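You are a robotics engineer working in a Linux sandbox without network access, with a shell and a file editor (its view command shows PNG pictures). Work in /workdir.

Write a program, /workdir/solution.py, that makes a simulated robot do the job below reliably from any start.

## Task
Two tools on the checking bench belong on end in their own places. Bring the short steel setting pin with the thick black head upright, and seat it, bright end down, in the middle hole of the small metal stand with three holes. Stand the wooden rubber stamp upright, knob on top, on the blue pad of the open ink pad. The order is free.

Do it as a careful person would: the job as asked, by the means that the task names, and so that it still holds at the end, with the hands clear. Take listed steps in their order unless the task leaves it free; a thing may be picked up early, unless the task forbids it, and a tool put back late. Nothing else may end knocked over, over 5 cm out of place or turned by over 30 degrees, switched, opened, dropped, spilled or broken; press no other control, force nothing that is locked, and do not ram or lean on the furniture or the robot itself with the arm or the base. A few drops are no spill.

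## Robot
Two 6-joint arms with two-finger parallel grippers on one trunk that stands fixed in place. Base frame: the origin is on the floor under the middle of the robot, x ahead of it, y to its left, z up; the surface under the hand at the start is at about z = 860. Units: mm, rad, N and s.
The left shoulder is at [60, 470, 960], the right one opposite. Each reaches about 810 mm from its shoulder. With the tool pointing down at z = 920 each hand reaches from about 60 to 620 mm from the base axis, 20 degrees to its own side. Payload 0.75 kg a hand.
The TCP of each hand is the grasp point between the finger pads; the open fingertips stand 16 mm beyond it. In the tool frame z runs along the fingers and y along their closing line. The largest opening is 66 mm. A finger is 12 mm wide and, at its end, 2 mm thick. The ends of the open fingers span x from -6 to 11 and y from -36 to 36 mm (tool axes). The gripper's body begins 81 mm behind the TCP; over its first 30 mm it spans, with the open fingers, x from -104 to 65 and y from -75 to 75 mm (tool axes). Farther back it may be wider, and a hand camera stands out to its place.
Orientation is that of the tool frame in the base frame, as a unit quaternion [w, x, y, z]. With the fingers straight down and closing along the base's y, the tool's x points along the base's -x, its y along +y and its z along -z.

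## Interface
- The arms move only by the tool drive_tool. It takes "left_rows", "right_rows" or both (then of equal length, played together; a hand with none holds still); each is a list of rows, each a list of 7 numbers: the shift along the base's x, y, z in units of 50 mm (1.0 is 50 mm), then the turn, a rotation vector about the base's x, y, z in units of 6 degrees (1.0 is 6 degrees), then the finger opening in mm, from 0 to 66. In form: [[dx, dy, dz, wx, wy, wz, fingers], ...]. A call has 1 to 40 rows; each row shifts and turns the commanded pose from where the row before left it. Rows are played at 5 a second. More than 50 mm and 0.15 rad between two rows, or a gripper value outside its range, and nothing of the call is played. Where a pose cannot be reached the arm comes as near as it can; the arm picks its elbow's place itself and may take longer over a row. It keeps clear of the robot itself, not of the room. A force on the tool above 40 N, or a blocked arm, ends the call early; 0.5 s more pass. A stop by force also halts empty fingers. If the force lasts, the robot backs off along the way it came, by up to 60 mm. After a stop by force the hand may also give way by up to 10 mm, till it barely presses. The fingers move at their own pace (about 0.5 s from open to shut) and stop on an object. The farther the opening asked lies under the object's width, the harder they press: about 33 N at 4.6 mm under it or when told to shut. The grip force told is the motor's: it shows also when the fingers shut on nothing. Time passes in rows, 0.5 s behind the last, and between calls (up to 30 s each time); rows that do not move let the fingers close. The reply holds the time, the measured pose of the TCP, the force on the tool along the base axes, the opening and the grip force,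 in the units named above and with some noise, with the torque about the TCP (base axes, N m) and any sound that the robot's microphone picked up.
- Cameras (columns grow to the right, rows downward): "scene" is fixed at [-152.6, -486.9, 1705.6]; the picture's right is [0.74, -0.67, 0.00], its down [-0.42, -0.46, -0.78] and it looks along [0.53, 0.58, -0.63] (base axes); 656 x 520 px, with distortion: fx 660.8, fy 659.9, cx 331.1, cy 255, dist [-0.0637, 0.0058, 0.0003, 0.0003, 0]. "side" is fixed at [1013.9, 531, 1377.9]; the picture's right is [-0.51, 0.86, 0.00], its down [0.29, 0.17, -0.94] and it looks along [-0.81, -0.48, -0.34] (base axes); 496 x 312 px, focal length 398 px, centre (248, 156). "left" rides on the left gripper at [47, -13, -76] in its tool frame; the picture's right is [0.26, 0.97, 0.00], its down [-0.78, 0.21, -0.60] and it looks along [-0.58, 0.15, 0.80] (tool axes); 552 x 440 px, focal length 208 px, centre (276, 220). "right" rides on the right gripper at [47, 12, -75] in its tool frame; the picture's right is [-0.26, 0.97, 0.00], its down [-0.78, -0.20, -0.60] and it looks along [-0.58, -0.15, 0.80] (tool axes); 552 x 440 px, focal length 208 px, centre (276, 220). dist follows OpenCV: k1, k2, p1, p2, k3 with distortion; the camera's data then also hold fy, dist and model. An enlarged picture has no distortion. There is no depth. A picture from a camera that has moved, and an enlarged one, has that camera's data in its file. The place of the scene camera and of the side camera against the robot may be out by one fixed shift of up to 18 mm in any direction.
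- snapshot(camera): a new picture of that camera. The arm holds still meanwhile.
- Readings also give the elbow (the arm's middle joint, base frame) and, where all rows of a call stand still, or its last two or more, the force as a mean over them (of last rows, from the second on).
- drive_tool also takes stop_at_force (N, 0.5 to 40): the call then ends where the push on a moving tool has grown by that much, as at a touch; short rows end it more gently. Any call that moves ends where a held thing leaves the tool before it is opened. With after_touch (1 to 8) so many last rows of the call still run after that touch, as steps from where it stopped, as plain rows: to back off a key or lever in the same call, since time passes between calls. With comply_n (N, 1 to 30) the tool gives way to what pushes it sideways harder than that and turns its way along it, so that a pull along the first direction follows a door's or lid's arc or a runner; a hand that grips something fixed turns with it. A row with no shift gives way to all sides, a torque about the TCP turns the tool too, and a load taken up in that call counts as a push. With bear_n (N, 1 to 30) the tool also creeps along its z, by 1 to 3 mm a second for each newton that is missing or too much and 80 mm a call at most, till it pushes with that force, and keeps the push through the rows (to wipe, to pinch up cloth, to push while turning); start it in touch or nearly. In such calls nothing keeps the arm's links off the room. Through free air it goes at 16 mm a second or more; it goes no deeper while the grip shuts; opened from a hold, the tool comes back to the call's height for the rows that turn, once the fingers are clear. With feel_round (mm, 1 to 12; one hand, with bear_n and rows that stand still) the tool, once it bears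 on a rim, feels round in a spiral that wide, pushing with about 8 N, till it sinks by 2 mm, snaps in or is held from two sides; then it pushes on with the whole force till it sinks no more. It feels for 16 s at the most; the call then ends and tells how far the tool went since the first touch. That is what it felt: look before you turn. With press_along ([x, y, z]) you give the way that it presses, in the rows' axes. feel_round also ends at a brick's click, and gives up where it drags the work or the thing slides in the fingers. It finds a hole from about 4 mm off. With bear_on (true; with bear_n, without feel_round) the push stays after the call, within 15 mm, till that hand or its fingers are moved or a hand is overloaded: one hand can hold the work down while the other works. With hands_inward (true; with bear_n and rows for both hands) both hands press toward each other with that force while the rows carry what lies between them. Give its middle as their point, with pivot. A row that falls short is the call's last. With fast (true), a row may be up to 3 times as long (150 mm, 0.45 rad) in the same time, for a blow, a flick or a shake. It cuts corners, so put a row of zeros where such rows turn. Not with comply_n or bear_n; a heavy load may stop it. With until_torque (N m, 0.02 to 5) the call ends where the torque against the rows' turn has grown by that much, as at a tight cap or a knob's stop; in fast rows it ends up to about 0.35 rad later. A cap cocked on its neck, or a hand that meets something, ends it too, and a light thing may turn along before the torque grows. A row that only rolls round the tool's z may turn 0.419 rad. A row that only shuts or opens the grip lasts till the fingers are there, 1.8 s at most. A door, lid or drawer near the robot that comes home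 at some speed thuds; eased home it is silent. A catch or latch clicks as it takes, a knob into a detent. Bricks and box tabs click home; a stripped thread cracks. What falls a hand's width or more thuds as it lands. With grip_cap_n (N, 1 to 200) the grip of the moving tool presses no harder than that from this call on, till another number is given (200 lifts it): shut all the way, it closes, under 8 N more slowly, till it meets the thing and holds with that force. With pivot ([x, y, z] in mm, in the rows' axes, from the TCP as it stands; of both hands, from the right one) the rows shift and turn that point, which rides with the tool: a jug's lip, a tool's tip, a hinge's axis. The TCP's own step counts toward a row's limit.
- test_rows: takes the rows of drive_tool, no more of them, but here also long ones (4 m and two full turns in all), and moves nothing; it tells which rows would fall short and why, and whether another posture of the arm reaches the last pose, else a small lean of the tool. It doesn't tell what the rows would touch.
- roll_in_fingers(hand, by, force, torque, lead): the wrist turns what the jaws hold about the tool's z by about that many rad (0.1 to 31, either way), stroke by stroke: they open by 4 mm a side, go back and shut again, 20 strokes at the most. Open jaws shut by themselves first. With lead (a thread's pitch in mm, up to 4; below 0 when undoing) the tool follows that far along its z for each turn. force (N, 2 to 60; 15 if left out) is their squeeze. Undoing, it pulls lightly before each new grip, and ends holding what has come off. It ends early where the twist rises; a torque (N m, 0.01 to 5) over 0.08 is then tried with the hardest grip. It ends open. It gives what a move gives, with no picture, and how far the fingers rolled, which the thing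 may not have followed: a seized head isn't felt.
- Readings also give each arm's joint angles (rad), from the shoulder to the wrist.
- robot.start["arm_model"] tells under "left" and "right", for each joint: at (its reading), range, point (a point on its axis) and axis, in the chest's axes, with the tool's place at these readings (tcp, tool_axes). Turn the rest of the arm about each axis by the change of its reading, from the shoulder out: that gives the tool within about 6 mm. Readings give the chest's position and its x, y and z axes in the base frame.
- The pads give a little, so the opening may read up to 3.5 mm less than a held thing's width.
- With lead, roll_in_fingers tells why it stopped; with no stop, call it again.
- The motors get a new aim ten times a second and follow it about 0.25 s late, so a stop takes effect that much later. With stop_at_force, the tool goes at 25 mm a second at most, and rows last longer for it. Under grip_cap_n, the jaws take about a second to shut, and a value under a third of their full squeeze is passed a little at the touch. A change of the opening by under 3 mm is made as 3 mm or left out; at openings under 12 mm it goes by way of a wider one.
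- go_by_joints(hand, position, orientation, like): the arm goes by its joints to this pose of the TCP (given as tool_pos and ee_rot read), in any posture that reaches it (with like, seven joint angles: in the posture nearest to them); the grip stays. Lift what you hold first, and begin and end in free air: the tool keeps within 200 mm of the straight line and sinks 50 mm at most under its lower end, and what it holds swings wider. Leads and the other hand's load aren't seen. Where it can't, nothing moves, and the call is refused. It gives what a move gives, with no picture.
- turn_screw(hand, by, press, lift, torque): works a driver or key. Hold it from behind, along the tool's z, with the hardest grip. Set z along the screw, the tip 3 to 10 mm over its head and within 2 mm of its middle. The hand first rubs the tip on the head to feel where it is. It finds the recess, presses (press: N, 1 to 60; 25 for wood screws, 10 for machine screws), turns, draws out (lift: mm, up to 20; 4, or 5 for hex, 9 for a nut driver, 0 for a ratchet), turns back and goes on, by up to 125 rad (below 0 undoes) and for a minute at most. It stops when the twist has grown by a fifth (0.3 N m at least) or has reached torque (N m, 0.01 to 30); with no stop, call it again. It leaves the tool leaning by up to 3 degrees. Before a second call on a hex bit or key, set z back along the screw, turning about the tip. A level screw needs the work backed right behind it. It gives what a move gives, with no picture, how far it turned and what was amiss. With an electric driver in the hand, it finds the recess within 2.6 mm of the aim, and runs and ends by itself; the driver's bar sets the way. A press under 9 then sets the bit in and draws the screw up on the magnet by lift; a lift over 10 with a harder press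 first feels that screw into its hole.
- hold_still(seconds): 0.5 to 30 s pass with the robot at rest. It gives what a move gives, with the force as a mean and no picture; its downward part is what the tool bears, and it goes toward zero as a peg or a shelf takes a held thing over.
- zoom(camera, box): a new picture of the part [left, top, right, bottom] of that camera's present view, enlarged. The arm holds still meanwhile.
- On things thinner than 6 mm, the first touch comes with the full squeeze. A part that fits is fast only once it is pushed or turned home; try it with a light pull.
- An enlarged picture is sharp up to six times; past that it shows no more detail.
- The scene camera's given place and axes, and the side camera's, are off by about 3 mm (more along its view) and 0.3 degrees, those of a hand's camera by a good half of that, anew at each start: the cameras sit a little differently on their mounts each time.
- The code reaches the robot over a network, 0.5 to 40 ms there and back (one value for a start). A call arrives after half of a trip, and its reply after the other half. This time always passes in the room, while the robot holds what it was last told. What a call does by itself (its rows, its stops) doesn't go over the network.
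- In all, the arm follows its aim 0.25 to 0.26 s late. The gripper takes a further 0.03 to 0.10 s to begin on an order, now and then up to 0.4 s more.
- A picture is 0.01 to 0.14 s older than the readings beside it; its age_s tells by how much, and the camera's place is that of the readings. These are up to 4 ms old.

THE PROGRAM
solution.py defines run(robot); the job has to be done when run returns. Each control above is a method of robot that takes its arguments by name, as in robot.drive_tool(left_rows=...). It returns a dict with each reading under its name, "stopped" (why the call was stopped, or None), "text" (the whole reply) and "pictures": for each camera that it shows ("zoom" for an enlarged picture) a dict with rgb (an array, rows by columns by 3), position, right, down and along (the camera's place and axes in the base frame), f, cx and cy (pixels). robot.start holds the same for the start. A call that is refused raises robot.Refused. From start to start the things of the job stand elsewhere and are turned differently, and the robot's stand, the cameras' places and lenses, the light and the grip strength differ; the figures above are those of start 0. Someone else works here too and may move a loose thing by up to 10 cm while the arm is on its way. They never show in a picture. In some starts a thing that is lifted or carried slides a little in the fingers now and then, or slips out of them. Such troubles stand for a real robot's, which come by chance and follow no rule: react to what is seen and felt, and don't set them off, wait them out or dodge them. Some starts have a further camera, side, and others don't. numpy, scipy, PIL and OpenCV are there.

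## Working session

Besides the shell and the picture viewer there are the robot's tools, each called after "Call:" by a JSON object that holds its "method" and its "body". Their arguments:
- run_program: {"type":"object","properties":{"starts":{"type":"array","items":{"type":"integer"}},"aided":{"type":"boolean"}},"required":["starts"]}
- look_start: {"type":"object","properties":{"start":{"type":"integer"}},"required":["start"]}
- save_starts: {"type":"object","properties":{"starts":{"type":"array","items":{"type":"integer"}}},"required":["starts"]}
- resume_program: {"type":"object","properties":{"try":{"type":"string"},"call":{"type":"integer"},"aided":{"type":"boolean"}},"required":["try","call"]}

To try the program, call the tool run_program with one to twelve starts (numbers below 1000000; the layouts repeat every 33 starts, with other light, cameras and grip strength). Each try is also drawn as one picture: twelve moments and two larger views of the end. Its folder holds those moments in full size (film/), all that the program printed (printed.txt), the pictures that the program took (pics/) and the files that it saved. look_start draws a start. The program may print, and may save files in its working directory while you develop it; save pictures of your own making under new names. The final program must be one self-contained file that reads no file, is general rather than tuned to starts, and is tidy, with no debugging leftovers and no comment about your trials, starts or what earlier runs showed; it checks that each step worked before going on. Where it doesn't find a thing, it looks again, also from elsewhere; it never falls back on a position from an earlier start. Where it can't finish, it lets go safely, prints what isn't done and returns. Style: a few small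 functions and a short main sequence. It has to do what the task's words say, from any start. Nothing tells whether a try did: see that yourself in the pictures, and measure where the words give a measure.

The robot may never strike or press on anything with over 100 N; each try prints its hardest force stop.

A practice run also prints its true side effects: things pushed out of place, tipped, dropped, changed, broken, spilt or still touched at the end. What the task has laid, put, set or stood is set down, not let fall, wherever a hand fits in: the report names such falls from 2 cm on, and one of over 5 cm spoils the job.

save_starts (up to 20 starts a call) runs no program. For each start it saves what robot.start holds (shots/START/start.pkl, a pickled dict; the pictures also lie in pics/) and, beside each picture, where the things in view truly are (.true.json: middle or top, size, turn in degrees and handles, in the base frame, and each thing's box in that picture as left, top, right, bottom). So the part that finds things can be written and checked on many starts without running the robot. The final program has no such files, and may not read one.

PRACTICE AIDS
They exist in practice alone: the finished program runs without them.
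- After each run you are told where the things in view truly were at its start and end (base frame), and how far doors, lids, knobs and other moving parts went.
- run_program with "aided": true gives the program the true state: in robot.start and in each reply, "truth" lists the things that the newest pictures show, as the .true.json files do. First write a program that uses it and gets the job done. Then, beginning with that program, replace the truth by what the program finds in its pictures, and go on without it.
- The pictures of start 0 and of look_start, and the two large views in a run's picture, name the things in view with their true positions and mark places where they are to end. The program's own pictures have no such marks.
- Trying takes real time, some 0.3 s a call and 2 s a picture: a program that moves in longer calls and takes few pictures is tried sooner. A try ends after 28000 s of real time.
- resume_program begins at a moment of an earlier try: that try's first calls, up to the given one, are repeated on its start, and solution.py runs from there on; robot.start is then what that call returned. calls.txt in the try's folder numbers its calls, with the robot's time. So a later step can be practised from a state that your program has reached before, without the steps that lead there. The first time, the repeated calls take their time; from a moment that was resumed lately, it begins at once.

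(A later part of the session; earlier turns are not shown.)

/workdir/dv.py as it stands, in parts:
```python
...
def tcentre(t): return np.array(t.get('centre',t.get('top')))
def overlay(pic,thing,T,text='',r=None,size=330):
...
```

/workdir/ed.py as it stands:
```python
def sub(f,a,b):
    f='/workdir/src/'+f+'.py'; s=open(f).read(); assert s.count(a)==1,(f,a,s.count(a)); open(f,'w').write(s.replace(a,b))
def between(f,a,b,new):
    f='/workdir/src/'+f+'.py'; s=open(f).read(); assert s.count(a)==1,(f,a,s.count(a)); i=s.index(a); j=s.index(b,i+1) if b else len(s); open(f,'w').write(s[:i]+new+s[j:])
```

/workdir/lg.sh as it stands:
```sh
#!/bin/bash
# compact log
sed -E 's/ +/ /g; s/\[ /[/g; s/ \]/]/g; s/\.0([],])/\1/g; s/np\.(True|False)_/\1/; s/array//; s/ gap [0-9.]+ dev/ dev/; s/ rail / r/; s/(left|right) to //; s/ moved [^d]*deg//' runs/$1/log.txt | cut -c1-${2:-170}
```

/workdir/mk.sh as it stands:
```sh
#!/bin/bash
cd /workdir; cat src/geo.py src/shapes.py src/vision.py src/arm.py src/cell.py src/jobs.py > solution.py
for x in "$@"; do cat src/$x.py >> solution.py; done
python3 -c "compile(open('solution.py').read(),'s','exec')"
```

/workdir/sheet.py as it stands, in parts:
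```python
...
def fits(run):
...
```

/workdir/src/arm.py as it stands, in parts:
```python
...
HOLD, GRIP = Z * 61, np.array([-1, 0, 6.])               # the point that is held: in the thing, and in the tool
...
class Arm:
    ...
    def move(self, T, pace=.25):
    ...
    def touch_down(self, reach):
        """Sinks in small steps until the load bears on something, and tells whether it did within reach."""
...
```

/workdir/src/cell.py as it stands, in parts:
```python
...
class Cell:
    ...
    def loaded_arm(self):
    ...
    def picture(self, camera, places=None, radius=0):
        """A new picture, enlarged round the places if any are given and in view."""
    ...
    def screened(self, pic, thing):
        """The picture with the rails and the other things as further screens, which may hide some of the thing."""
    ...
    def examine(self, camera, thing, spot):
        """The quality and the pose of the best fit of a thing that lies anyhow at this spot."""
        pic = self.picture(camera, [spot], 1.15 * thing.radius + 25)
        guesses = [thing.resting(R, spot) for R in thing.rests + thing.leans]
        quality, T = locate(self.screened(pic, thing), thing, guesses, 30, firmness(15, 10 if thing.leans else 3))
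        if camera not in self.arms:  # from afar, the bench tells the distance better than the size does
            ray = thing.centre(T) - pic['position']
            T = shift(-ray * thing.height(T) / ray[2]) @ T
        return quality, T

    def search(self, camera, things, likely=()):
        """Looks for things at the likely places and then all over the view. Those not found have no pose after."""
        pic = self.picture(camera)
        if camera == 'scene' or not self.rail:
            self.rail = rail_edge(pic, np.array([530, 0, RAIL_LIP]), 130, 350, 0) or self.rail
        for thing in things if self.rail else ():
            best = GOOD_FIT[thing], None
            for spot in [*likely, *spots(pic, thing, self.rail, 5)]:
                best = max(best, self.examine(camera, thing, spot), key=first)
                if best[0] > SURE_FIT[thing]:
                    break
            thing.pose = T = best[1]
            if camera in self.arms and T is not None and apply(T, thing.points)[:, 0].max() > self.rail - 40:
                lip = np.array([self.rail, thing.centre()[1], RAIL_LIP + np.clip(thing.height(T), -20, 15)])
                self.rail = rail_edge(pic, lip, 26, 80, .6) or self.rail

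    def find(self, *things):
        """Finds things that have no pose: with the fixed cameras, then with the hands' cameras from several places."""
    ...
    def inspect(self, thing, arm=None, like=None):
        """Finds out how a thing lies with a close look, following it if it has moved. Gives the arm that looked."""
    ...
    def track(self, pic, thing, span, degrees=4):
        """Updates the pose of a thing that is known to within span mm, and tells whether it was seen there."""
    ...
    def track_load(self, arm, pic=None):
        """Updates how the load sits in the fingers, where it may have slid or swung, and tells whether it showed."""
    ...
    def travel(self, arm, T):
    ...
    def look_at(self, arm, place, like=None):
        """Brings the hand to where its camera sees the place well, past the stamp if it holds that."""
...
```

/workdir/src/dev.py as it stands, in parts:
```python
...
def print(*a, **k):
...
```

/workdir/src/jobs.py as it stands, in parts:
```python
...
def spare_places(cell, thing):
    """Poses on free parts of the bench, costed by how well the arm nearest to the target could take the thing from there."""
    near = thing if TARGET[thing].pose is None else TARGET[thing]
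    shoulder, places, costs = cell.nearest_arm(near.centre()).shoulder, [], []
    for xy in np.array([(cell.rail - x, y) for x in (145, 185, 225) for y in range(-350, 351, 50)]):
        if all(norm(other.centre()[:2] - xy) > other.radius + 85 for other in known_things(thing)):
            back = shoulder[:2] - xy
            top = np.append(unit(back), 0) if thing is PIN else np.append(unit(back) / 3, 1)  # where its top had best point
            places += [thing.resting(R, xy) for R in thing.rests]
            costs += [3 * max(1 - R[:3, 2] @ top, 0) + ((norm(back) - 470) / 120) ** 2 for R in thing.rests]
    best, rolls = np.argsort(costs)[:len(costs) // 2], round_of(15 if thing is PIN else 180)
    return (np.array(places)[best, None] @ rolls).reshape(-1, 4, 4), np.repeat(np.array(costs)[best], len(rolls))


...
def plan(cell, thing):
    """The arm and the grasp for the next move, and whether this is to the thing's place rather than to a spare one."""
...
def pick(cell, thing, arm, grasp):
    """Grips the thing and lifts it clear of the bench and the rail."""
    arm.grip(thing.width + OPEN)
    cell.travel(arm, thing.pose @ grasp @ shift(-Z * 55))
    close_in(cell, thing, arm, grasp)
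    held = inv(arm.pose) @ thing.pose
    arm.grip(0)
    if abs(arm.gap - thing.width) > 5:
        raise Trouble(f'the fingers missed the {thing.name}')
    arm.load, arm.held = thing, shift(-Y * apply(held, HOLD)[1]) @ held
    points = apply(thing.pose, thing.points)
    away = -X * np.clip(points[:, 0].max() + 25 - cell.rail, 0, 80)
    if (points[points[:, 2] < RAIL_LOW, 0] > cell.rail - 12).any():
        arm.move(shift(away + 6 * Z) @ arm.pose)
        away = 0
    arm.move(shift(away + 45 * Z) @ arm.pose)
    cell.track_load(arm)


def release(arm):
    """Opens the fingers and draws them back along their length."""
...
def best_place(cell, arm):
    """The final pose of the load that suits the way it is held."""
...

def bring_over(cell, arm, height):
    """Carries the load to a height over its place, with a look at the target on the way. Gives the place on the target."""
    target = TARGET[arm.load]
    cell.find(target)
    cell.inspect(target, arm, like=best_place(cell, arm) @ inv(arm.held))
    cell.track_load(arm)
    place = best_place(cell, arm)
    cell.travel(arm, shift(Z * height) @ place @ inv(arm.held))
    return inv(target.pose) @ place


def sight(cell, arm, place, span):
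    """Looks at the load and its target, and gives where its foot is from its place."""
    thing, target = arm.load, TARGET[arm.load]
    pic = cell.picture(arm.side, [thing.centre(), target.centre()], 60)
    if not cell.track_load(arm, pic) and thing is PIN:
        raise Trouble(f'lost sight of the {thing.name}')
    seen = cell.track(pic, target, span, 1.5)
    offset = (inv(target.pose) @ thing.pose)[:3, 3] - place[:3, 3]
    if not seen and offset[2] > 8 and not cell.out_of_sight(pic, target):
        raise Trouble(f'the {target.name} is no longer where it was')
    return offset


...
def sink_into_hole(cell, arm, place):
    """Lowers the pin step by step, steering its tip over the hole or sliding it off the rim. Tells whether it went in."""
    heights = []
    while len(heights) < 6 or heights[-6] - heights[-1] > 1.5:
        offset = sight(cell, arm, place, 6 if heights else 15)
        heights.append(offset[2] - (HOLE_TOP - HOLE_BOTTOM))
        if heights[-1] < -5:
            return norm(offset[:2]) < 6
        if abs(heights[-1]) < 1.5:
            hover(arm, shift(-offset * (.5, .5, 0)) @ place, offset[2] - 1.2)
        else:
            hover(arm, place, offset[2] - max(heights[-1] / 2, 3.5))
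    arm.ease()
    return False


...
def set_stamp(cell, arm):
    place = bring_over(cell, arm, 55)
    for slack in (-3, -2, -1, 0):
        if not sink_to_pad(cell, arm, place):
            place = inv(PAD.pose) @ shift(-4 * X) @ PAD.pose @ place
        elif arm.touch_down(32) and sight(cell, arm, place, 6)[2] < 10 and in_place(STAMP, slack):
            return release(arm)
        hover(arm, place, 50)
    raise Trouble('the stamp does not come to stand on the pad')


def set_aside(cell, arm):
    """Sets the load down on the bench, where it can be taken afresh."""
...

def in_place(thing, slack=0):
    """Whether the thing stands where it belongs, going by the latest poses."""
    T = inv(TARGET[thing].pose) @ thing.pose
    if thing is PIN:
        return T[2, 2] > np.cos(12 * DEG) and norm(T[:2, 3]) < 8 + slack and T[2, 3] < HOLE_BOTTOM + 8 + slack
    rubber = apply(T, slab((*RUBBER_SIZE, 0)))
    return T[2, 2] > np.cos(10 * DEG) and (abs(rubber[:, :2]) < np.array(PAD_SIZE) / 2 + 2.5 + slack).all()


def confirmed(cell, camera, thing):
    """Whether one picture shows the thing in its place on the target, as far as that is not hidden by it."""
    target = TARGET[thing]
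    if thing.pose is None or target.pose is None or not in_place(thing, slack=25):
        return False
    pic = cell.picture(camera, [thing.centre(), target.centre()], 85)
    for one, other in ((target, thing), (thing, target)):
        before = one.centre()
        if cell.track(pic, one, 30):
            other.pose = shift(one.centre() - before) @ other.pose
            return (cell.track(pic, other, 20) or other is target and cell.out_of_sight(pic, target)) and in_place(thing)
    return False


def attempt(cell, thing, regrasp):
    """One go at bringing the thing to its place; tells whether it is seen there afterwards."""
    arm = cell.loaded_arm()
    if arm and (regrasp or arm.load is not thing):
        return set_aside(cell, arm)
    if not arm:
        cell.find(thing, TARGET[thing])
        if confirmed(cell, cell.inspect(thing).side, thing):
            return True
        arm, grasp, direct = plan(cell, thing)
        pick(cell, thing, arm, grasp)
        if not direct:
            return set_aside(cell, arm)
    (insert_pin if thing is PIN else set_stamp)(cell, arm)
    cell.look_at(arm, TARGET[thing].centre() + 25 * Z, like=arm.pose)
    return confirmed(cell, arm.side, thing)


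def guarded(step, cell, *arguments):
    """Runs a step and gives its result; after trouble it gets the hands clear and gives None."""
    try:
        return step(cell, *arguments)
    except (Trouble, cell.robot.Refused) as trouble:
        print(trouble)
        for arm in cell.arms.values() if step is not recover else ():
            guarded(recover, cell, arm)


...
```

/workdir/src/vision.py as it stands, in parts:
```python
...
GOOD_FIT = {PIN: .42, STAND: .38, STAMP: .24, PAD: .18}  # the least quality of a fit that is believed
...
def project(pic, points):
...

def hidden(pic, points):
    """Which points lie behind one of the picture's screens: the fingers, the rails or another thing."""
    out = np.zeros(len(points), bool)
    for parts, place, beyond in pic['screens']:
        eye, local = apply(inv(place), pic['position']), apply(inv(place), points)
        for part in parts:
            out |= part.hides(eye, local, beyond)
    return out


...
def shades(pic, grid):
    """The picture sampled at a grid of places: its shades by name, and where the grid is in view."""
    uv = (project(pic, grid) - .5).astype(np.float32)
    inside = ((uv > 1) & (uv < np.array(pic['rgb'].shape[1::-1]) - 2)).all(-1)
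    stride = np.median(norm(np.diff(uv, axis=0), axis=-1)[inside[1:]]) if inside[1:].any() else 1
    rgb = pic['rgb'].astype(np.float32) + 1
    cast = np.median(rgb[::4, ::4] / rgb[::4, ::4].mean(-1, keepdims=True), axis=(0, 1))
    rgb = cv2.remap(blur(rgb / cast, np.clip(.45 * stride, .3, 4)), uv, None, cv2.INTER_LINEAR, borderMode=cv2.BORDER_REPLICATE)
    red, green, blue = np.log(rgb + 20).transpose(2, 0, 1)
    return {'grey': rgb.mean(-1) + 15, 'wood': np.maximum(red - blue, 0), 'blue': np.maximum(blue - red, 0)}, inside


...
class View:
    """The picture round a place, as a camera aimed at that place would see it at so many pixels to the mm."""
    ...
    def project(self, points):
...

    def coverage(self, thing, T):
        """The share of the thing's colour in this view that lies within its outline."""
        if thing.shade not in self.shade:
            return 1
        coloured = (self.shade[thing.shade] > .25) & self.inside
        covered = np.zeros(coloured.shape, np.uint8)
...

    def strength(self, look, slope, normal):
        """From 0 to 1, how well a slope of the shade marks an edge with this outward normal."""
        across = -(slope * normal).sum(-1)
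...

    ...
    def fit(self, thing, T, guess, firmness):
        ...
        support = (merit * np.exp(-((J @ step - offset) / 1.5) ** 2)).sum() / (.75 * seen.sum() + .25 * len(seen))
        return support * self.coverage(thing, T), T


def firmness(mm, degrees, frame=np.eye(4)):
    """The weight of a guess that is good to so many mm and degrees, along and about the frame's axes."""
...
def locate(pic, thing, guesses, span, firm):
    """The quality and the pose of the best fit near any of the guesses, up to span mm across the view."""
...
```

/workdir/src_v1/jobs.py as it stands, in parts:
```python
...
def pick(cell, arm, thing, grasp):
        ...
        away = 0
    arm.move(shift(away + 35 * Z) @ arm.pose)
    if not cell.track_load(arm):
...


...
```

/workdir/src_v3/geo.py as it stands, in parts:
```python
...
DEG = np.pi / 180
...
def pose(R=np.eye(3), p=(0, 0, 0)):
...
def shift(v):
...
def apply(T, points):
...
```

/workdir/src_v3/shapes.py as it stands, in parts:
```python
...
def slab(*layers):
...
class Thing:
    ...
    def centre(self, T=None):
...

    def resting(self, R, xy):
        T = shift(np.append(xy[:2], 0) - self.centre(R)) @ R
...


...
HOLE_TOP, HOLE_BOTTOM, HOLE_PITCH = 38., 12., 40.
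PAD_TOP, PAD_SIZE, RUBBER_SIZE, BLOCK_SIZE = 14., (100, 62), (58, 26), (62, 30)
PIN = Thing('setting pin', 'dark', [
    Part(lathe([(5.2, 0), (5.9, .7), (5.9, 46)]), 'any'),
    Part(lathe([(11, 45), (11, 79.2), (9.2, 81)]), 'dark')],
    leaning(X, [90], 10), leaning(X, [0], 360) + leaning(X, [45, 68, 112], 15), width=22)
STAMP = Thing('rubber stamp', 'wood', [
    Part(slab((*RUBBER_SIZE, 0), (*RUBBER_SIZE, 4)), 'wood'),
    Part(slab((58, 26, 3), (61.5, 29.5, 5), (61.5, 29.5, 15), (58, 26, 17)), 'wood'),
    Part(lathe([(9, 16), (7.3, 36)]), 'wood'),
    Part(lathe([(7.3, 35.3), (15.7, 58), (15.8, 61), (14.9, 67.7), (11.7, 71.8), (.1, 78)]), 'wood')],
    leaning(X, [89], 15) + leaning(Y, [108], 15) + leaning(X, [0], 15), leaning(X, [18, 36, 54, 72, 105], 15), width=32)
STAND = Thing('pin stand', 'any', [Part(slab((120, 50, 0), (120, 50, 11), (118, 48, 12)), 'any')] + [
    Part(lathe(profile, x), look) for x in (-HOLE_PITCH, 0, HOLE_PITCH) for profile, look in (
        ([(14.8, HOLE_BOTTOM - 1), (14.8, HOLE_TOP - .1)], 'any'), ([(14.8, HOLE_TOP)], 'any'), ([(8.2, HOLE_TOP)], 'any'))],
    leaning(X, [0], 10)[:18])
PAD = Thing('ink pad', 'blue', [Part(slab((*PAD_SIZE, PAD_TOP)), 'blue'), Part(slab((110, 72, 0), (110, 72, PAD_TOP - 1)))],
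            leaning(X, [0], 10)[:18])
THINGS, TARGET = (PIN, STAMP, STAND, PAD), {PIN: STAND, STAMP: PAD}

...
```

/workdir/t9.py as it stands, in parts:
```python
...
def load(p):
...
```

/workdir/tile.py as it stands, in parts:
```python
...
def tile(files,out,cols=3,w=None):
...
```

```bash
cd /workdir; f(){ ./lg.sh $1 175 | sed -E 's/ true / T/; s/tilt None //; s/ dev.*//; s/ F \[/ F[/' ; }; echo 74; f 022_start74 | grep "PLAN\|PRINT\|CONF\|COST\|STOP" | cut -c1-80; echo 79; f 022_start79 | awk '/PLAN left/{c++} c>=1 && c<=2' | cut -c1-125 | head -48; echo 80;  f 022_start80 | grep -A14 "STOPPED" | tail -4 | cut -c1-120;  f 022_start80 | grep -B8 "STOPPED" | cut -c1-120
```

```text
74
[12 10.6] CONFIRMED right setting pin False
[12 10.6] COST 1.0
[12 10.6] PLAN right 55 direct True
[57 69.1] CONFIRMED right setting pin True
[61 79.4] CONFIRMED left rubber stamp False
[61 79.4] COST inf
[61 79.4] COST 2.1
[61 79.4] PLAN left 70 direct False
[90 118.2] CONFIRMED left rubber stamp False
[90 118.2] COST 0.0
[90 118.2] PLAN left 0 direct True
[124 158.2] CONFIRMED left rubber stamp True
[126 162.1] CONFIRMED scene setting pin False
[130 166.9] CONFIRMED right setting pin False
[130 166.9] COST 0.6
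[130 166.9] PLAN right 55 direct True
[170 216.2] CONFIRMED right setting pin False
[174 219.6] CONFIRMED right setting pin True
[176 224.4] CONFIRMED scene rubber stamp True
79
[54 74.4] PLAN left 80 direct False
[55 77.8] grip left 62 -> 62.0
[56 79.6] swing [522.1 55.5 965.2] z [65. -2. -76.] q [-0.9 0.7 1.1 0.6 1. -1.1] err [-1.7 3.6 -2.4] r569.0
[57 79.6] fit#29 track stamp q=0.52 c=[545.7 55. 901.1] tilt 40 T[542, 70, 897] tilt 43 yaw -90.0
[58 81.5] move [538.8 56.5 941.] err [0.4 0.8 -1.5] 0.4deg F[-17.6 20.2 -1.]
[59 81.5] fit#30 track stamp q=0.54 c=[544.1 56.1 901.1] tilt 40 T[542, 70, 897] tilt 43 yaw -90.0
[60 83.1] move [548.5 56.8 928.] err [-0.3 -1. 0.3] 0.2deg F[-18.8 19.5 -0.3]
[61 83.1] fit#31 track stamp q=0.55 c=[543.5 57. 900.9] tilt 40 T[542, 70, 897] tilt 43 yaw -90.0
[62 84.4] move [553. 57.4 921.7] err [-1.8 -1.4 0.8] 0.4deg F[3.4 -10. 12.5]
[63 84.4] fit#32 track stamp q=0.55 c=[543.9 56.7 900.2] tilt 40 T[542, 70, 897] tilt 43 yaw -90.0
[64 85.6] move! [553.5 57.1 921.] err [-1.8 -0.7 2.2] 0.7deg F[-22.2 20. 0.4]
[65 85.6] fit#33 track stamp q=0.56 c=[543.8 57. 900.4] tilt 40 T[542, 70, 897] tilt 43 yaw -90.0
[66 86.5] EASE
[67 87.8] grip left 0 -> 28.7
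[68 90.3] move [523.5 58.2 968.4] err [-1.9 -1.3 -8.2] 0.7deg F[19. -21.4 -1.2]
[69 90.3] fit#34 track_load stamp q=0.42 c=[512.4 56.3 937.6] tilt 42 T[511, 69, 934] tilt 44 yaw -90.0
[69 90.3] HELD True [-0.3 0.2 8.3] axis [-99. 0. -16.] gap 28.7
[70 95.6] swing [337. 95.7 957.1] z [85. 50. -16.] q [-1.3 0.7 1.5 1.3 1.7 -2.2] err [-0.2 3.5 3.8] r569.0
[71 95.6] fit#35 track_load stamp q=0.29 c=[344.7 104.1 937.1] tilt 2 T[344, 114, 936] tilt 3 yaw -53.0
[71 95.6] HELD True [0.1 -0.8 9.2] axis [-98. -2. -17.] gap 28.7
[72 98] move [335.4 97. 936.6] err [1.2 -1.5 -1.7] 0.5deg F[3.9 -18.8 -8.5]
[73 98.9] move [336.6 95.5 931.9] err [-0.2 0.5 0.8] 0.3deg F[0.7 -3.9 3.7]
[74 99.8] move [336.6 95.5 929.7] err [0.1 -1.5 -0.3] 0.2deg F[-2.8 17.6 3.8]
[75 100.7] move [336.6 95.5 926.4] err [-0.7 0.7 -0.2] 0.2deg F[0. -5.2 3.7]
[76 101.8] move [336.6 95.5 923.2] err [0.1 -0.6 1.1] 0.5deg F[-5.1 17. 4.]
[77 102.7] move [336.6 95.5 921.3] err [0.1 0.5 1.6] 0.1deg F[-0.1 -5.7 5.7]
[78 103.6] move! [336.6 95.5 919.9] err [0.3 0.2 3.] 0.2deg F[-4.6 18.1 8.3]
[79 104.5] move! [336.6 95.5 919.9] err [0.4 -0.9 2.7] 0.5deg F[-3.8 18.2 10.2]
[80 105.2] EASE
[80 105.2] TOUCH True
[81 106.6] grip left 66 -> 65.7
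[82 109.3] move [287.8 71.9 942.4] err [1.1 -0.7 0.5] 0.3deg F[0.9 9.4 -3.7]
[83 114.4] swing [331.1 97.5 1038.8] z [17. -0. -98.] q [-1. 0.3 1.3 0.1 1.5 -1.] err [0. -3.1 1.8] r569.0
[85 114.4] fit#36 examine stamp q=0.57 c=[355.5 94. 897.3] tilt 5 T[347, 108, 899] tilt 0 yaw -59.0
[85 114.4] CONFIRMED left rubber stamp False
[85 114.4] COST 0.0
[85 114.4] PLAN left 0 direct True
[86 116.8] grip left 62 -> 61.7
[87 124] swing [349.4 94.8 980.1] z [9. -1. -100.] q [-0.9 0.4 1.3 0.1 1.4 2.4] err [-1.7 3.1 -2.3] r569.0
[88 124] fit#37 track stamp q=0.61 c=[345.1 98.8 895.1] tilt 3 T[347, 108, 899] tilt 0 yaw -59.0
[89 125.9] move [344.1 100.4 948.1] err [0.6 -1.6 3.5] 0.1deg F[8.4 -11.5 4.4]
[90 125.9] fit#38 track stamp q=0.58 c=[343.6 99.7 894.6] tilt 3 T[347, 108, 899] tilt 0 yaw -59.0
[91 127.6] move [343.1 100.6 930.6] err [0.6 0.8 -2.5] 0.3deg F[2.5 -1.7 6.4]
[92 127.6] fit#39 track stamp q=0.58 c=[341.7 100.4 894.3] tilt 3 T[347, 108, 899] tilt 0 yaw -59.0
[93 128.9] move [341.2 101. 922.3] err [-0.3 0.4 -1.6] 0.3deg F[6.7 -8.2 4.2]
[94 128.9] fit#40 track stamp q=0.59 c=[341.2 100.2 894.5] tilt 3 T[347, 108, 899] tilt 0 yaw -59.0
[95 130.6] grip left 0 -> 26.8
[95 130.6] PRINT the fingers missed the rubber stamp
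80
right_force: [-2.
[69 93] PRINT the left arm stopped short: stopped in row 10 (left hand): the held thing left the tool; the commanded pos
[70 94.2] grip left 0 -> 0.0
[71 95.7] grip left 66 -> 66.1
[61 84.5] fit#30 track stamp q=0.59 c=[491.6 73.1 898.2] tilt 45 T[492, 70, 897] tilt 43 yaw -90.0
[62 86] move [500. 74.8 926.1] err [0.7 -1.3 2.4] 0.7deg F[-9. 7.6 1.7]
[63 86] fit#31 track stamp q=0.60 c=[491.4 72.8 898.4] tilt 45 T[492, 70, 897] tilt 43 yaw -90.0
[64 87.4] move [503.3 74.4 919.1] err [-0.2 2.4 -2.] 0.5deg F[1. -2.3 5.7]
[65 87.4] fit#32 track stamp q=0.58 c=[492. 73.2 898.5] tilt 44 T[492, 70, 897] tilt 43 yaw -90.0
[66 88.5] move [503.7 74.8 919.2] err [1.1 -0.4 -0.6] 0.2deg F[-10.8 12.4 -1.]
[67 88.5] fit#33 track stamp q=0.59 c=[491.8 73.1 898.6] tilt 44 T[492, 70, 897] tilt 43 yaw -90.0
[68 90.1] grip left 0 -> 30.0
[69 93] STOPPED stopped in row 10 (left hand): the held thing left the tool; the commanded pose is now the measured one 
```

```bash
cd /workdir; f(){ ./lg.sh $1 175 | sed -E 's/ true / T/; s/tilt None //; s/ dev.*//; s/ F \[/ F[/' ; }; f 021_start45 | sed -n '214,262p' | grep -v move | cut -c1-125; echo ...;  f 021_start45 | sed -n '824,845p' | grep -v move| cut -c1-125
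```

```text
[217 223.1] fit#142 examine g pin q=0.38 c=[434.7 46. 891.8] tilt 39 T[577, -139, 871] tilt 90 yaw 26.0
[218 223.1] fit#143 examine g pin q=0.58 c=[343.1 136. 872.1] tilt 92 T[577, -139, 871] tilt 90 yaw 26.0
[219 227.7] swing [323.8 102.7 1007.1] z [17. 30. -94.] q [-1.1 0.5 1.1 0.3 1.7 -2.1] err [0.1 -1. -1.2] r519.0
[221 227.7] fit#144 examine g pin q=0.54 c=[358.1 133.7 856.2] tilt 90 T[577, -139, 871] tilt 90 yaw 26.0
[221 227.7] CONFIRMED left setting pin False
[221 227.7] COST inf
[221 227.7] COST 4.9
[221 227.7] PLAN left 48 direct False
[222 231] grip left 52 -> 52.0
[224 240.8] swing [299.5 149.3 902.2] z [65. -17. -74.] q [-1.2 0.1 2.2 1.1 0.7 1.4] err [-1.5 -1. 6.5] r519.0
[225 240.8] fit#145 track g pin q=0.07 c=[351.2 118.1 868.7] tilt 90 T[577, -139, 871] tilt 90 yaw 26.0
[225 240.8] PRINT the setting pin is no longer where it was
[226 242.3] grip left 66 -> 66.0
[228 252.5] swing [343.6 133.7 995.8] z [17. -0. -98.] q [-0.9 0.2 1.5 0.1 1.3 -1.] err [1.8 2.2 -7.2] r519.0
[230 252.5] fit#146 examine g pin q=0.49 c=[344.4 128.7 867.8] tilt 91 T[577, -139, 871] tilt 90 yaw 26.0
[231 252.5] fit#147 examine g pin q=0.39 c=[510.2 270.2 910.5] tilt 73 T[577, -139, 871] tilt 90 yaw 26.0
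[232 252.5] fit#148 examine g pin q=0.00 c=[423.9 237.6 893.7] tilt 67 T[577, -139, 871] tilt 90 yaw 26.0
[233 252.5] fit#149 examine g pin q=0.44 c=[356.8 124.4 872.] tilt 92 T[577, -139, 871] tilt 90 yaw 26.0
[234 252.5] fit#150 examine g pin q=0.40 c=[250.4 236.9 885.4] tilt 69 T[577, -139, 871] tilt 90 yaw 26.0
[235 252.5] fit#151 examine g pin q=0.45 c=[252.7 274.6 886.2] tilt 108 T[577, -139, 871] tilt 90 yaw 26.0
[235 252.5] CONFIRMED left setting pin False
[235 252.5] COST inf
[235 252.5] COST 9.4
[235 252.5] PLAN left 120 direct False
[236 257.9] grip left 52 -> 52.0
[237 259.9] swing [335.2 131.5 920.4] z [46. -13. -88.] q [-1. 0.1 2. 0.5 0.7 -1.1] err [0.4 0.6 2.9] r519.0
[238 259.9] fit#152 track g pin q=0.32 c=[344.1 115.8 889.8] tilt 90 T[577, -139, 871] tilt 90 yaw 26.0
[238 259.9] PRINT the setting pin is no longer where it was
[239 261.5] grip left 66 -> 66.0
[241 266.3] swing [329.9 128.7 1007.5] z [17. 0. -98.] q [-1. 0.2 1.5 0.1 1.3 -1.] err [-0.7 -0.5 -3.2] r519.0
[243 266.3] fit#153 examine g pin q=0.48 c=[345.5 128.3 869.2] tilt 92 T[577, -139, 871] tilt 90 yaw 26.0
[244 266.3] fit#154 examine g pin q=0.42 c=[507.7 258.4 913.6] tilt 112 T[577, -139, 871] tilt 90 yaw 26.0
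[245 266.3] fit#155 examine g pin q=0.00 c=[418.7 232.6 894.2] tilt 68 T[577, -139, 871] tilt 90 yaw 26.0
[246 266.3] fit#156 examine g pin q=0.30 c=[428.2 81.3 877.9] tilt 45 T[577, -139, 871] tilt 90 yaw 26.0
[247 266.3] fit#157 examine g pin q=0.31 c=[337.9 128.6 881.] tilt 87 T[577, -139, 871] tilt 90 yaw 26.0
[248 266.3] fit#158 examine g pin q=0.19 c=[380.8 60.9 865.] tilt 67 T[577, -139, 871] tilt 90 yaw 26.0
[248 266.3] CONFIRMED left setting pin False
[248 266.3] COST inf
[248 266.3] COST 9.5
[248 266.3] PLAN left 120 direct False
[249 271.9] grip left 52 -> 52.0
[250 273.9] swing [336.9 130.8 921.9] z [45. -13. -88.] q [-1. 0.2 1.9 0.5 0.7 -1.1] err [-0.2 0.8 2.7] r519.0
[251 273.9] fit#159 track g pin q=0.36 c=[349.1 116.1 881.6] tilt 93 T[577, -139, 871] tilt 90 yaw 26.0
[251 273.9] PRINT the setting pin is no longer where it was
[252 275.6] grip left 66 -> 66.0
[254 280.3] swing [331. 128.3 1008.8] z [17. -0. -98.] q [-1. 0.2 1.5 0.1 1.4 -1.] err [-0.4 -1.5 -4.4] r519.0
...
[811 903.4] fit#519 examine g pin q=0.00 c=[409.3 197.8 847.4] tilt 90 T[577, -139, 871] tilt 90 yaw 26.0
[812 908.5] swing [294.8 90. 1038.6] z [17. -0. -98.] q [-1.1 0.2 1.3 0.2 1.5 -1.1] err [-0.9 -1.8 2.] r518.0
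[814 908.5] fit#520 examine g pin q=0.50 c=[313.4 79.1 876.] tilt 89 T[577, -139, 871] tilt 90 yaw 26.0
[815 908.5] fit#521 examine g pin q=0.55 c=[350.4 121.2 890.5] tilt 117 T[577, -139, 871] tilt 90 yaw 26.0
[816 912.4] swing [331.1 87.8 1025.4] z [17. 30. -94.] q [-1.1 0.5 1. 0.3 1.8 -2.1] err [1.2 0.2 -2.7] r518.0
[818 912.4] fit#522 examine g pin q=0.41 c=[356.7 119.4 883.4] tilt 114 T[577, -139, 871] tilt 90 yaw 26.0
[819 912.4] fit#523 examine g pin q=0.44 c=[467.7 170.2 881.6] tilt 114 T[577, -139, 871] tilt 90 yaw 26.0
[820 912.4] fit#524 examine g pin q=0.40 c=[441.2 78.3 867.9] tilt 114 T[577, -139, 871] tilt 90 yaw 26.0
[821 912.4] fit#525 examine g pin q=0.34 c=[554.2 471. 894.] tilt 52 T[577, -139, 871] tilt 90 yaw 26.0
[822 912.4] fit#526 examine g pin q=0.54 c=[317.5 92.8 881.9] tilt 67 T[577, -139, 871] tilt 90 yaw 26.0
[822 912.4] CONFIRMED left setting pin False
[822 912.4] COST inf
[822 912.4] COST 6.9
[822 912.4] PLAN left 55 direct False
[823 917.4] grip left 52 -> 51.7
[824 919.8] swing [340.7 117.9 948.] z [-29. -13. -95.] q [-0.8 0.4 1.4 -0.3 1.5 -2.1] err [-2.1 1.8 1.8] r518.0
[825 919.8] fit#527 track g pin q=0.30 c=[323. 93.5 882.3] tilt 67 T[577, -139, 871] tilt 90 yaw 26.0
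[825 919.8] PRINT the setting pin is no longer where it was
[826 921.4] grip left 66 -> 65.6
[828 928] swing [303. 92.8 1021.5] z [17. -0. -98.] q [-1.1 0.2 1.4 0.2 1.4 -1.1] err [-0.7 1.3 0.3] r518.0
[830 928] fit#528 examine g pin q=0.46 c=[312.7 76.9 878.7] tilt 113 T[577, -139, 871] tilt 90 yaw 26.0
```

```bash
cd /workdir; export OMP_NUM_THREADS=1; f(){ ./lg.sh $1 175 | sed -E 's/ true / T/; s/tilt None //; s/ dev.*//; s/ F \[/ F[/' ; }; f 022_start74 | awk '/CONFIRMED left rubber stamp True/{c++} c>=1' | grep "fit#\|CONF" | grep -v "track_load" | sed -n '1,9p;21,40p' | cut -c1-125; cat > t29.py <<'E'
from sheet import *
F=fits('021_start45'); sel=[f for f in F if f['thing'] is PIN and f['q']>.47 and f['call']>30][:60:4]
ims=[overlay(f['pic'],PIN,f['T'],f"{f['call']} {f['who']} {f['q']:.2f}",size=200) for f in sel[:16]]
F=fits('022_start74'); sel=[f for f in F if f['thing'] in (PIN,STAND) and (124<f['call']<131 or f['call']>168) ]
ims+=[overlay(f['pic'],f['thing'],f['T'],f"{f['call']} {f['who']} {f['q']:.2f}",size=200) for f in sel[:16]]
tile(ims,'v/a.jpg',8)
E
python3 t29.py
```

```text
[124 158.2] CONFIRMED left rubber stamp True
[126 162.1] fit#61 track stand q=0.60 c=[480.1 -208.1 845.8] tilt 5 T[480, -220, 879] tilt 0 yaw -90.0
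[126 162.1] fit#62 track g pin q=0.61 c=[482.4 -213.7 888.7] tilt 2 T[481, -219, 912] tilt 0 yaw 79.0
[126 162.1] CONFIRMED scene setting pin False
[129 166.9] fit#63 examine g pin q=0.56 c=[473.7 -215.7 910.4] tilt 3 T[481, -219, 912] tilt 0 yaw 79.0
[130 166.9] fit#64 track stand q=0.36 c=[476.7 -212.9 861.3] tilt 5 T[480, -220, 879] tilt 0 yaw -90.0
[130 166.9] fit#65 track g pin q=0.56 c=[473.8 -215.7 910.3] tilt 3 T[481, -219, 912] tilt 0 yaw 79.0
[130 166.9] fit#66 track stand q=0.36 c=[476.8 -212.9 860.7] tilt 5 T[480, -220, 879] tilt 0 yaw -90.0
[130 166.9] CONFIRMED right setting pin False
[166 208.6] fit#88 track stand q=0.68 c=[478. -231.4 873.5] tilt 3 T[481, -219, 879] tilt 0 yaw -90.0
[170 216.2] fit#89 track stand q=0.66 c=[471.6 -227.2 867.9] tilt 3 T[481, -219, 879] tilt 0 yaw -90.0
[170 216.2] fit#90 track g pin q=0.51 c=[485.7 -231. 897.6] tilt 8 T[481, -219, 912] tilt 0 yaw 107.0
[170 216.2] CONFIRMED right setting pin False
[173 219.6] fit#91 examine g pin q=0.62 c=[474.8 -214.5 911.7] tilt 3 T[481, -219, 912] tilt 0 yaw 107.0
[174 219.6] fit#92 track stand q=0.56 c=[471. -213.8 878.7] tilt 3 T[481, -219, 879] tilt 0 yaw -90.0
[174 219.6] fit#93 track g pin q=0.68 c=[473.6 -214.4 911.5] tilt 3 T[481, -219, 912] tilt 0 yaw 107.0
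[174 219.6] CONFIRMED right setting pin True
[176 224.4] fit#94 track k pad q=0.57 c=[470.3 330.1 867.8] tilt 0 T[467, 341, 874] yaw -30.0
[176 224.4] fit#95 track stamp q=0.45 c=[469.2 336.1 910.1] tilt 1 T[467, 340, 913] tilt 0 yaw -30.0
[176 224.4] CONFIRMED scene rubber stamp True
```

View /workdir/v/a.jpg

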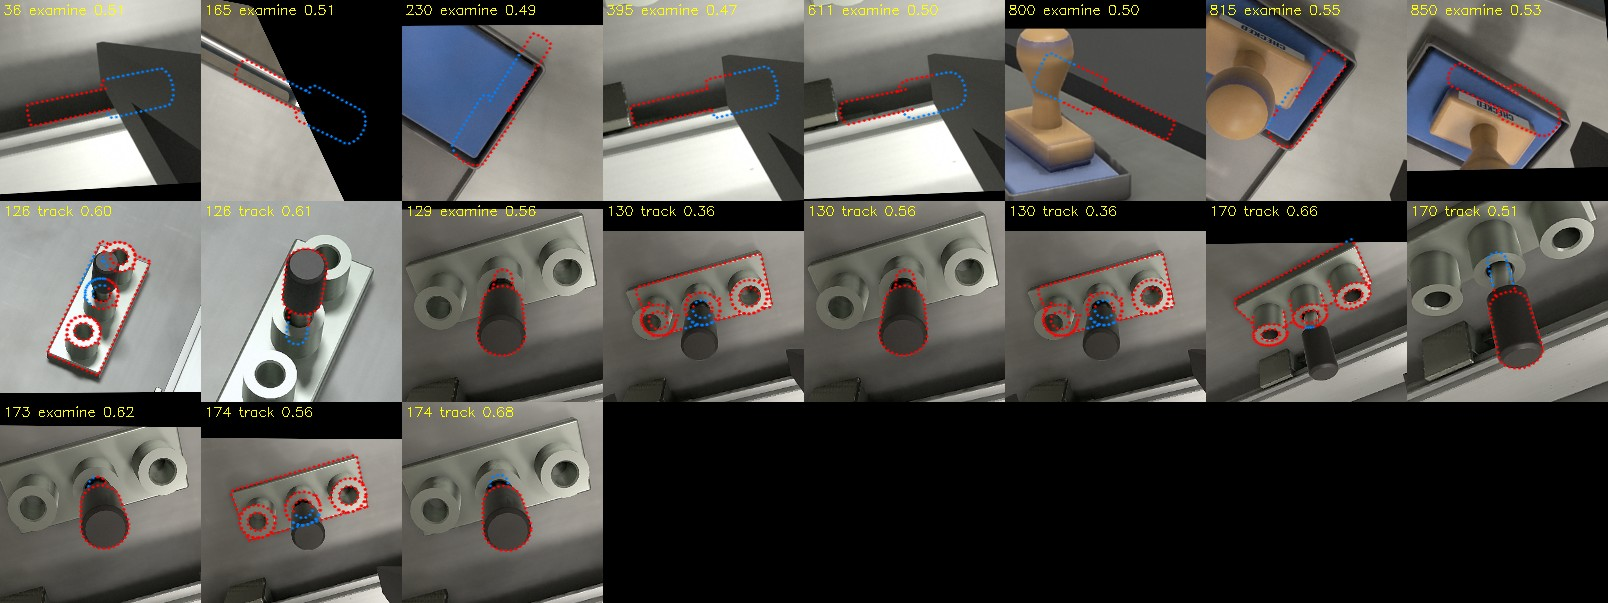

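```bash
cd /workdir; export OMP_NUM_THREADS=1; cat > e8.py <<'E'
from ed import *
sub('shapes','''    def resting(self, R, xy):''','''    def sunk(self, T, eye, drop):
        """The pose moved along the line of sight from the eye till it is lower by drop."""
        ray = self.centre(T) - eye
        return shift(-ray * drop / ray[2]) @ T

    def resting(self, R, xy):''')
sub('shapes',"THINGS, TARGET = (PIN, STAMP, STAND, PAD), {PIN: STAND, STAMP: PAD}",
"THINGS, TARGET, SEAT = (PIN, STAMP, STAND, PAD), {PIN: STAND, STAMP: PAD}, {PIN: HOLE_BOTTOM, STAMP: PAD_TOP}")
sub('vision','''def hidden(pic, points):''','''def in_frame(pic, uv):
    return ((uv > 1) & (uv < np.array(pic['rgb'].shape[1::-1]) - 2)).all(-1)


def hidden(pic, points):''')
sub('vision',"    inside = ((uv > 1) & (uv < np.array(pic['rgb'].shape[1::-1]) - 2)).all(-1)\n","    inside = in_frame(pic, uv)\n")
between('vision',"    def coverage(","    def strength(",'''    def colour_match(self, thing, T):
        """The share of the thing's colour that lies within its outline; for a grey thing, the share of that which is grey."""
        covered = np.zeros(self.inside.shape, np.uint8)
        for part in [part for part in thing.parts if part.look]:
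            cv2.fillConvexPoly(covered, cv2.convexHull(self.project(apply(T, part.points)).clip(-1e4, 1e4).round().astype(np.int32)), 1)
        if thing.shade in self.shade:
            coloured = (self.shade[thing.shade] > .25) & self.inside
            return covered[coloured].sum() / (coloured.sum() + 1)
        return 1 - covered[(self.shade['wood'] + self.shade['blue'] > .35) & self.inside].sum() / (covered.sum() + 1)

''')
sub('vision',"self.coverage(thing, T)","self.colour_match(thing, T)")
between('cell',"        pic = self.picture(camera, [spot], 1.15","    def search(",'''        pic = self.screened(self.picture(camera, [spot], 1.15 * thing.radius + 25), thing)
        guesses = [thing.resting(R, spot) for R in thing.rests + thing.leans]
        quality, T = locate(pic, thing, guesses, 30, firmness(15, 10 if thing.leans else 3))
        if camera not in self.arms:  # from afar, the bench tells the distance better than the size does
            T = thing.sunk(T, pic['position'], thing.height(T))
        head = apply(T, [HOLD])
        if thing is PIN and (hidden(pic, head) | ~in_frame(pic, project(pic, head))).any():  # any stripe may pass for its shaft
            return 0, T
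        return quality, T

''')
sub('jobs',"    if abs(arm.gap - thing.width) > 5:","    if not -9 < arm.gap - thing.width < 5:")
sub('jobs',"norm(other.centre()[:2] - xy) > other.radius + 85","norm(other.centre()[:2] - xy) > 2 * other.radius + 50")
sub('jobs',"    arm.move(shift(away + 45 * Z) @ arm.pose)","    arm.move(shift(away + 35 * Z) @ arm.pose)")
between('jobs',"def bring_over(","def sight(",'''def bring_over(cell, arm, height):
    """Carries the load to a height over its place. Gives that place in the target's frame."""
    place = best_place(cell, arm)
    cell.travel(arm, shift(Z * height) @ place @ inv(arm.held))
    return inv(TARGET[arm.load].pose) @ place


''')
sub('jobs',"        offset = sight(cell, arm, place, 6 if heights else 15)","        offset = sight(cell, arm, place, 6 if heights else 25)")
between('jobs',"def in_place(","def guarded(",'''def in_place(thing, slack=0):
    """Whether the thing stands where it belongs, going by the latest poses."""
    T = inv(TARGET[thing].pose) @ thing.pose
    if T[2, 2] < np.cos(12 * DEG) or T[2, 3] > SEAT[thing] + 10:
        return False
    if thing is PIN:
        return norm(thing.centre(T)[:2]) < 10
    return (abs(apply(T, slab((*RUBBER_SIZE, 0)))[:, :2]) < np.array(PAD_SIZE) / 2 + 2.5 + slack).all()


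def confirmed(cell, camera, thing):
    """Whether one picture shows the thing in its place: either of the two, and the other where it then has to be."""
    target = TARGET[thing]
    before = thing.pose, target.pose
    if any(T is None for T in before) or thing.pose[2, 2] < np.cos(20 * DEG) or norm(thing.centre() - target.centre()) > 90:
        return False
    pic = cell.picture(camera, [thing.centre(), target.centre()], 85)
    aside, span = (thing.centre() - target.centre()) * (1, 1, 0) * (thing is STAMP), 10 if thing is PIN else 30
    offset = aside + Z * (SEAT[thing] + thing.middle[2] - target.middle[2])
    for one, other, sign in ((target, thing, 1), (thing, target, -1)):
        if cell.track(pic, one, 30):
            other.pose = shift(one.centre() + sign * offset - other.centre()) @ other.pose
            if cell.track(pic, other, span):
                height = (inv(target.pose) @ thing.pose)[2, 3] - SEAT[thing]
                thing.pose = thing.sunk(thing.pose, pic['position'], np.clip(height, -span / 2, span / 2))
                if in_place(thing):
                    return True
        thing.pose, target.pose = before
    return False


def attempt(cell, thing, regrasp):
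    """One go at bringing the thing to its place; tells whether it is seen there afterwards."""
    arm, target = cell.loaded_arm(), TARGET[thing]
    if arm and (regrasp or arm.load is not thing):
        return set_aside(cell, arm)
    if arm:
        cell.inspect(target, arm, like=arm.pose)
        cell.track_load(arm)
    else:
        cell.find(thing, target)
        if confirmed(cell, cell.inspect(thing).side, thing):
            return True
        arm, grasp, direct = plan(cell, thing)
        if direct:
            cell.inspect(target, arm)
        pick(cell, thing, arm, grasp)
        if not direct:
            return set_aside(cell, arm)
    (insert_pin if thing is PIN else set_stamp)(cell, arm)
    cell.look_at(arm, target.centre() + 25 * Z, like=arm.pose)
    return confirmed(cell, arm.side, thing)


''')
sub('jobs',"elif arm.touch_down(32) and sight(cell, arm, place, 6)[2] < 10 and in_place(STAMP, slack):","elif arm.touch_down(32) and sight(cell, arm, place, 6)[2] > -10 and in_place(STAMP, slack):")
E
python3 e8.py; ./mk.sh dev; cat > t30.py <<'E'
# colour factor for true and false pin / stand fits
from sheet import *
import glob
for run in ('021_start45','022_start74','022_start63','021_start59','022_start80','021_start23'):
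    T_,F_=[],[]
    for f in fits(run):
        th=f['thing']; t=f['truth'].get(th.name)
        if th not in (PIN,STAND) or f['q']<GOOD_FIT[th] or not t: continue
        c=th.centre(f['T']); v=View(f['pic'],c,th.radius*1.3,1.5); k=v.colour_match(th,f['T'])
        if th is PIN and f['who']=='examine':
            h=apply(f['T'],[Z*61]); k*=not (hidden(f['pic'],h)|~in_frame(f['pic'],project(f['pic'],h))).any()
        (T_ if norm(c-tcentre(t))<45 else F_).append((k,f['q']*k))
    T_,F_=np.array(T_),np.array(F_).reshape(-1,2)
    print(run,'true',len(T_),np.sort(T_[:,0])[:5],'false',len(F_),np.sort(F_[:,1])[::-1][:14])
E
python3 t30.py
```

```text
021_start45 true 9 [1. 1. 1. 1. 1.] false 66 [0.5  0.48 0.47 0.47 0.47 0.46 0.45 0.45 0.45 0.44 0.44 0.44 0.44 0.43]
022_start74 true 61 [0.99 0.99 1.   1.   1.  ] false 0 []
022_start63 true 30 [1. 1. 1. 1. 1.] false 0 []
021_start59 true 40 [1. 1. 1. 1. 1.] false 0 []
022_start80 true 28 [0.99 1.   1.   1.   1.  ] false 0 []
021_start23 true 34 [1. 1. 1. 1. 1.] false 0 []
```

```bash
cd /workdir; export OMP_NUM_THREADS=1; python3 - <<'E'
from ed import *
sub('jobs','''        elif arm.touch_down(32) and sight(cell, arm, place, 6)[2] > -10 and in_place(STAMP, slack):
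            return release(arm)
''','''        elif arm.touch_down(32):
            sight(cell, arm, place, 6)
            if in_place(STAMP, slack):
                return release(arm)
''')
E
./mk.sh dev; cat > t31.py <<'E'
import pickle,glob,sys,numpy as np,collections
np.set_printoptions(suppress=True,precision=2,linewidth=200)
mid={'setting pin':(0,0,40.5),'rubber stamp':(0,0,39),'pin stand':(0,0,19),'ink pad':(0,0,7)}
D=collections.defaultdict(list)
for r in sorted(sum((glob.glob(f'runs/{p}*/fits.pkl') for p in sys.argv[1:]),[])):
    for f in pickle.load(open(r,'rb')):
        t=f['truth'].get(f['thing'])
        if not t: continue
        c=f['T'][:3,:3]@mid[f['thing']]+f['T'][:3,3]; tc=np.array(t.get('centre',t.get('top'))); eye=np.array(f['pic']['position'])
        ray=(c-eye)/np.linalg.norm(c-eye); d=tc-c; side=np.linalg.norm(d-ray*(d@ray))
        ok=side<28 and abs(d@ray)<60 and (t.get('tilt') is None or abs(np.degrees(np.arccos(f['T'][2,2].clip(-1,1)))-t['tilt'])<15)
        D[f['thing'],f['who'],'fixed' if eye[2]>1300 else 'hand',ok].append(f['q'])
for k in sorted(D):
    v=np.sort(D[k]); print(*k,len(v),(v[:6],round(np.median(v),2)) if k[3] else v[::-1][:6])
E
python3 t31.py 020 021 022 | sed 's/array//; s/np.float64//'
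```

```text
ink pad examine fixed True 25 (([0.52, 0.53, 0.53, 0.53, 0.54, 0.54]), (0.62))
ink pad examine hand False 17 [0.3  0.29 0.27 0.23 0.23 0.2 ]
ink pad examine hand True 37 (([0.12, 0.21, 0.31, 0.33, 0.33, 0.33]), (0.48))
ink pad track fixed True 21 (([0.  , 0.4 , 0.41, 0.44, 0.48, 0.48]), (0.56))
ink pad track hand False 5 [0.18 0.   0.   0.   0.  ]
ink pad track hand True 154 (([0., 0., 0., 0., 0., 0.]), (0.46))
pin stand examine fixed True 22 (([0.52, 0.53, 0.53, 0.54, 0.55, 0.59]), (0.61))
pin stand examine hand True 22 (([0.6 , 0.61, 0.61, 0.61, 0.62, 0.62]), (0.65))
pin stand track fixed True 20 (([0.45, 0.46, 0.48, 0.49, 0.5 , 0.51]), (0.58))
pin stand track hand True 213 (([0.36, 0.36, 0.44, 0.45, 0.47, 0.48]), (0.67))
rubber stamp examine fixed False 3 [0. 0. 0.]
rubber stamp examine fixed True 22 (([0.43, 0.44, 0.45, 0.47, 0.48, 0.48]), (0.52))
rubber stamp examine hand False 1 [0.05]
rubber stamp examine hand True 74 (([0.29, 0.3 , 0.31, 0.31, 0.31, 0.31]), (0.5))
rubber stamp track fixed True 20 (([0.27, 0.31, 0.33, 0.33, 0.34, 0.36]), (0.4))
rubber stamp track hand False 1 [0.]
rubber stamp track hand True 263 (([0.34, 0.34, 0.34, 0.34, 0.35, 0.35]), (0.56))
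rubber stamp track_load hand False 3 [0.26 0.23 0.13]
rubber stamp track_load hand True 224 (([0.  , 0.14, 0.19, 0.19, 0.21, 0.21]), (0.51))
setting pin examine fixed False 91 [0.58 0.54 0.52 0.41 0.41 0.4 ]
setting pin examine fixed True 19 (([0.55, 0.56, 0.57, 0.57, 0.58, 0.58]), (0.6))
setting pin examine hand False 430 [0.59 0.58 0.58 0.57 0.57 0.55]
setting pin examine hand True 25 (([0.56, 0.58, 0.59, 0.62, 0.62, 0.64]), (0.71))
setting pin track fixed True 20 (([0.46, 0.56, 0.61, 0.71, 0.71, 0.72]), (0.73))
setting pin track hand False 10 [0.43 0.41 0.4  0.4  0.39 0.36]
setting pin track hand True 131 (([0.46, 0.47, 0.5 , 0.51, 0.51, 0.51]), (0.66))
setting pin track_load hand True 232 (([0.49, 0.51, 0.51, 0.51, 0.52, 0.52]), (0.62))
```

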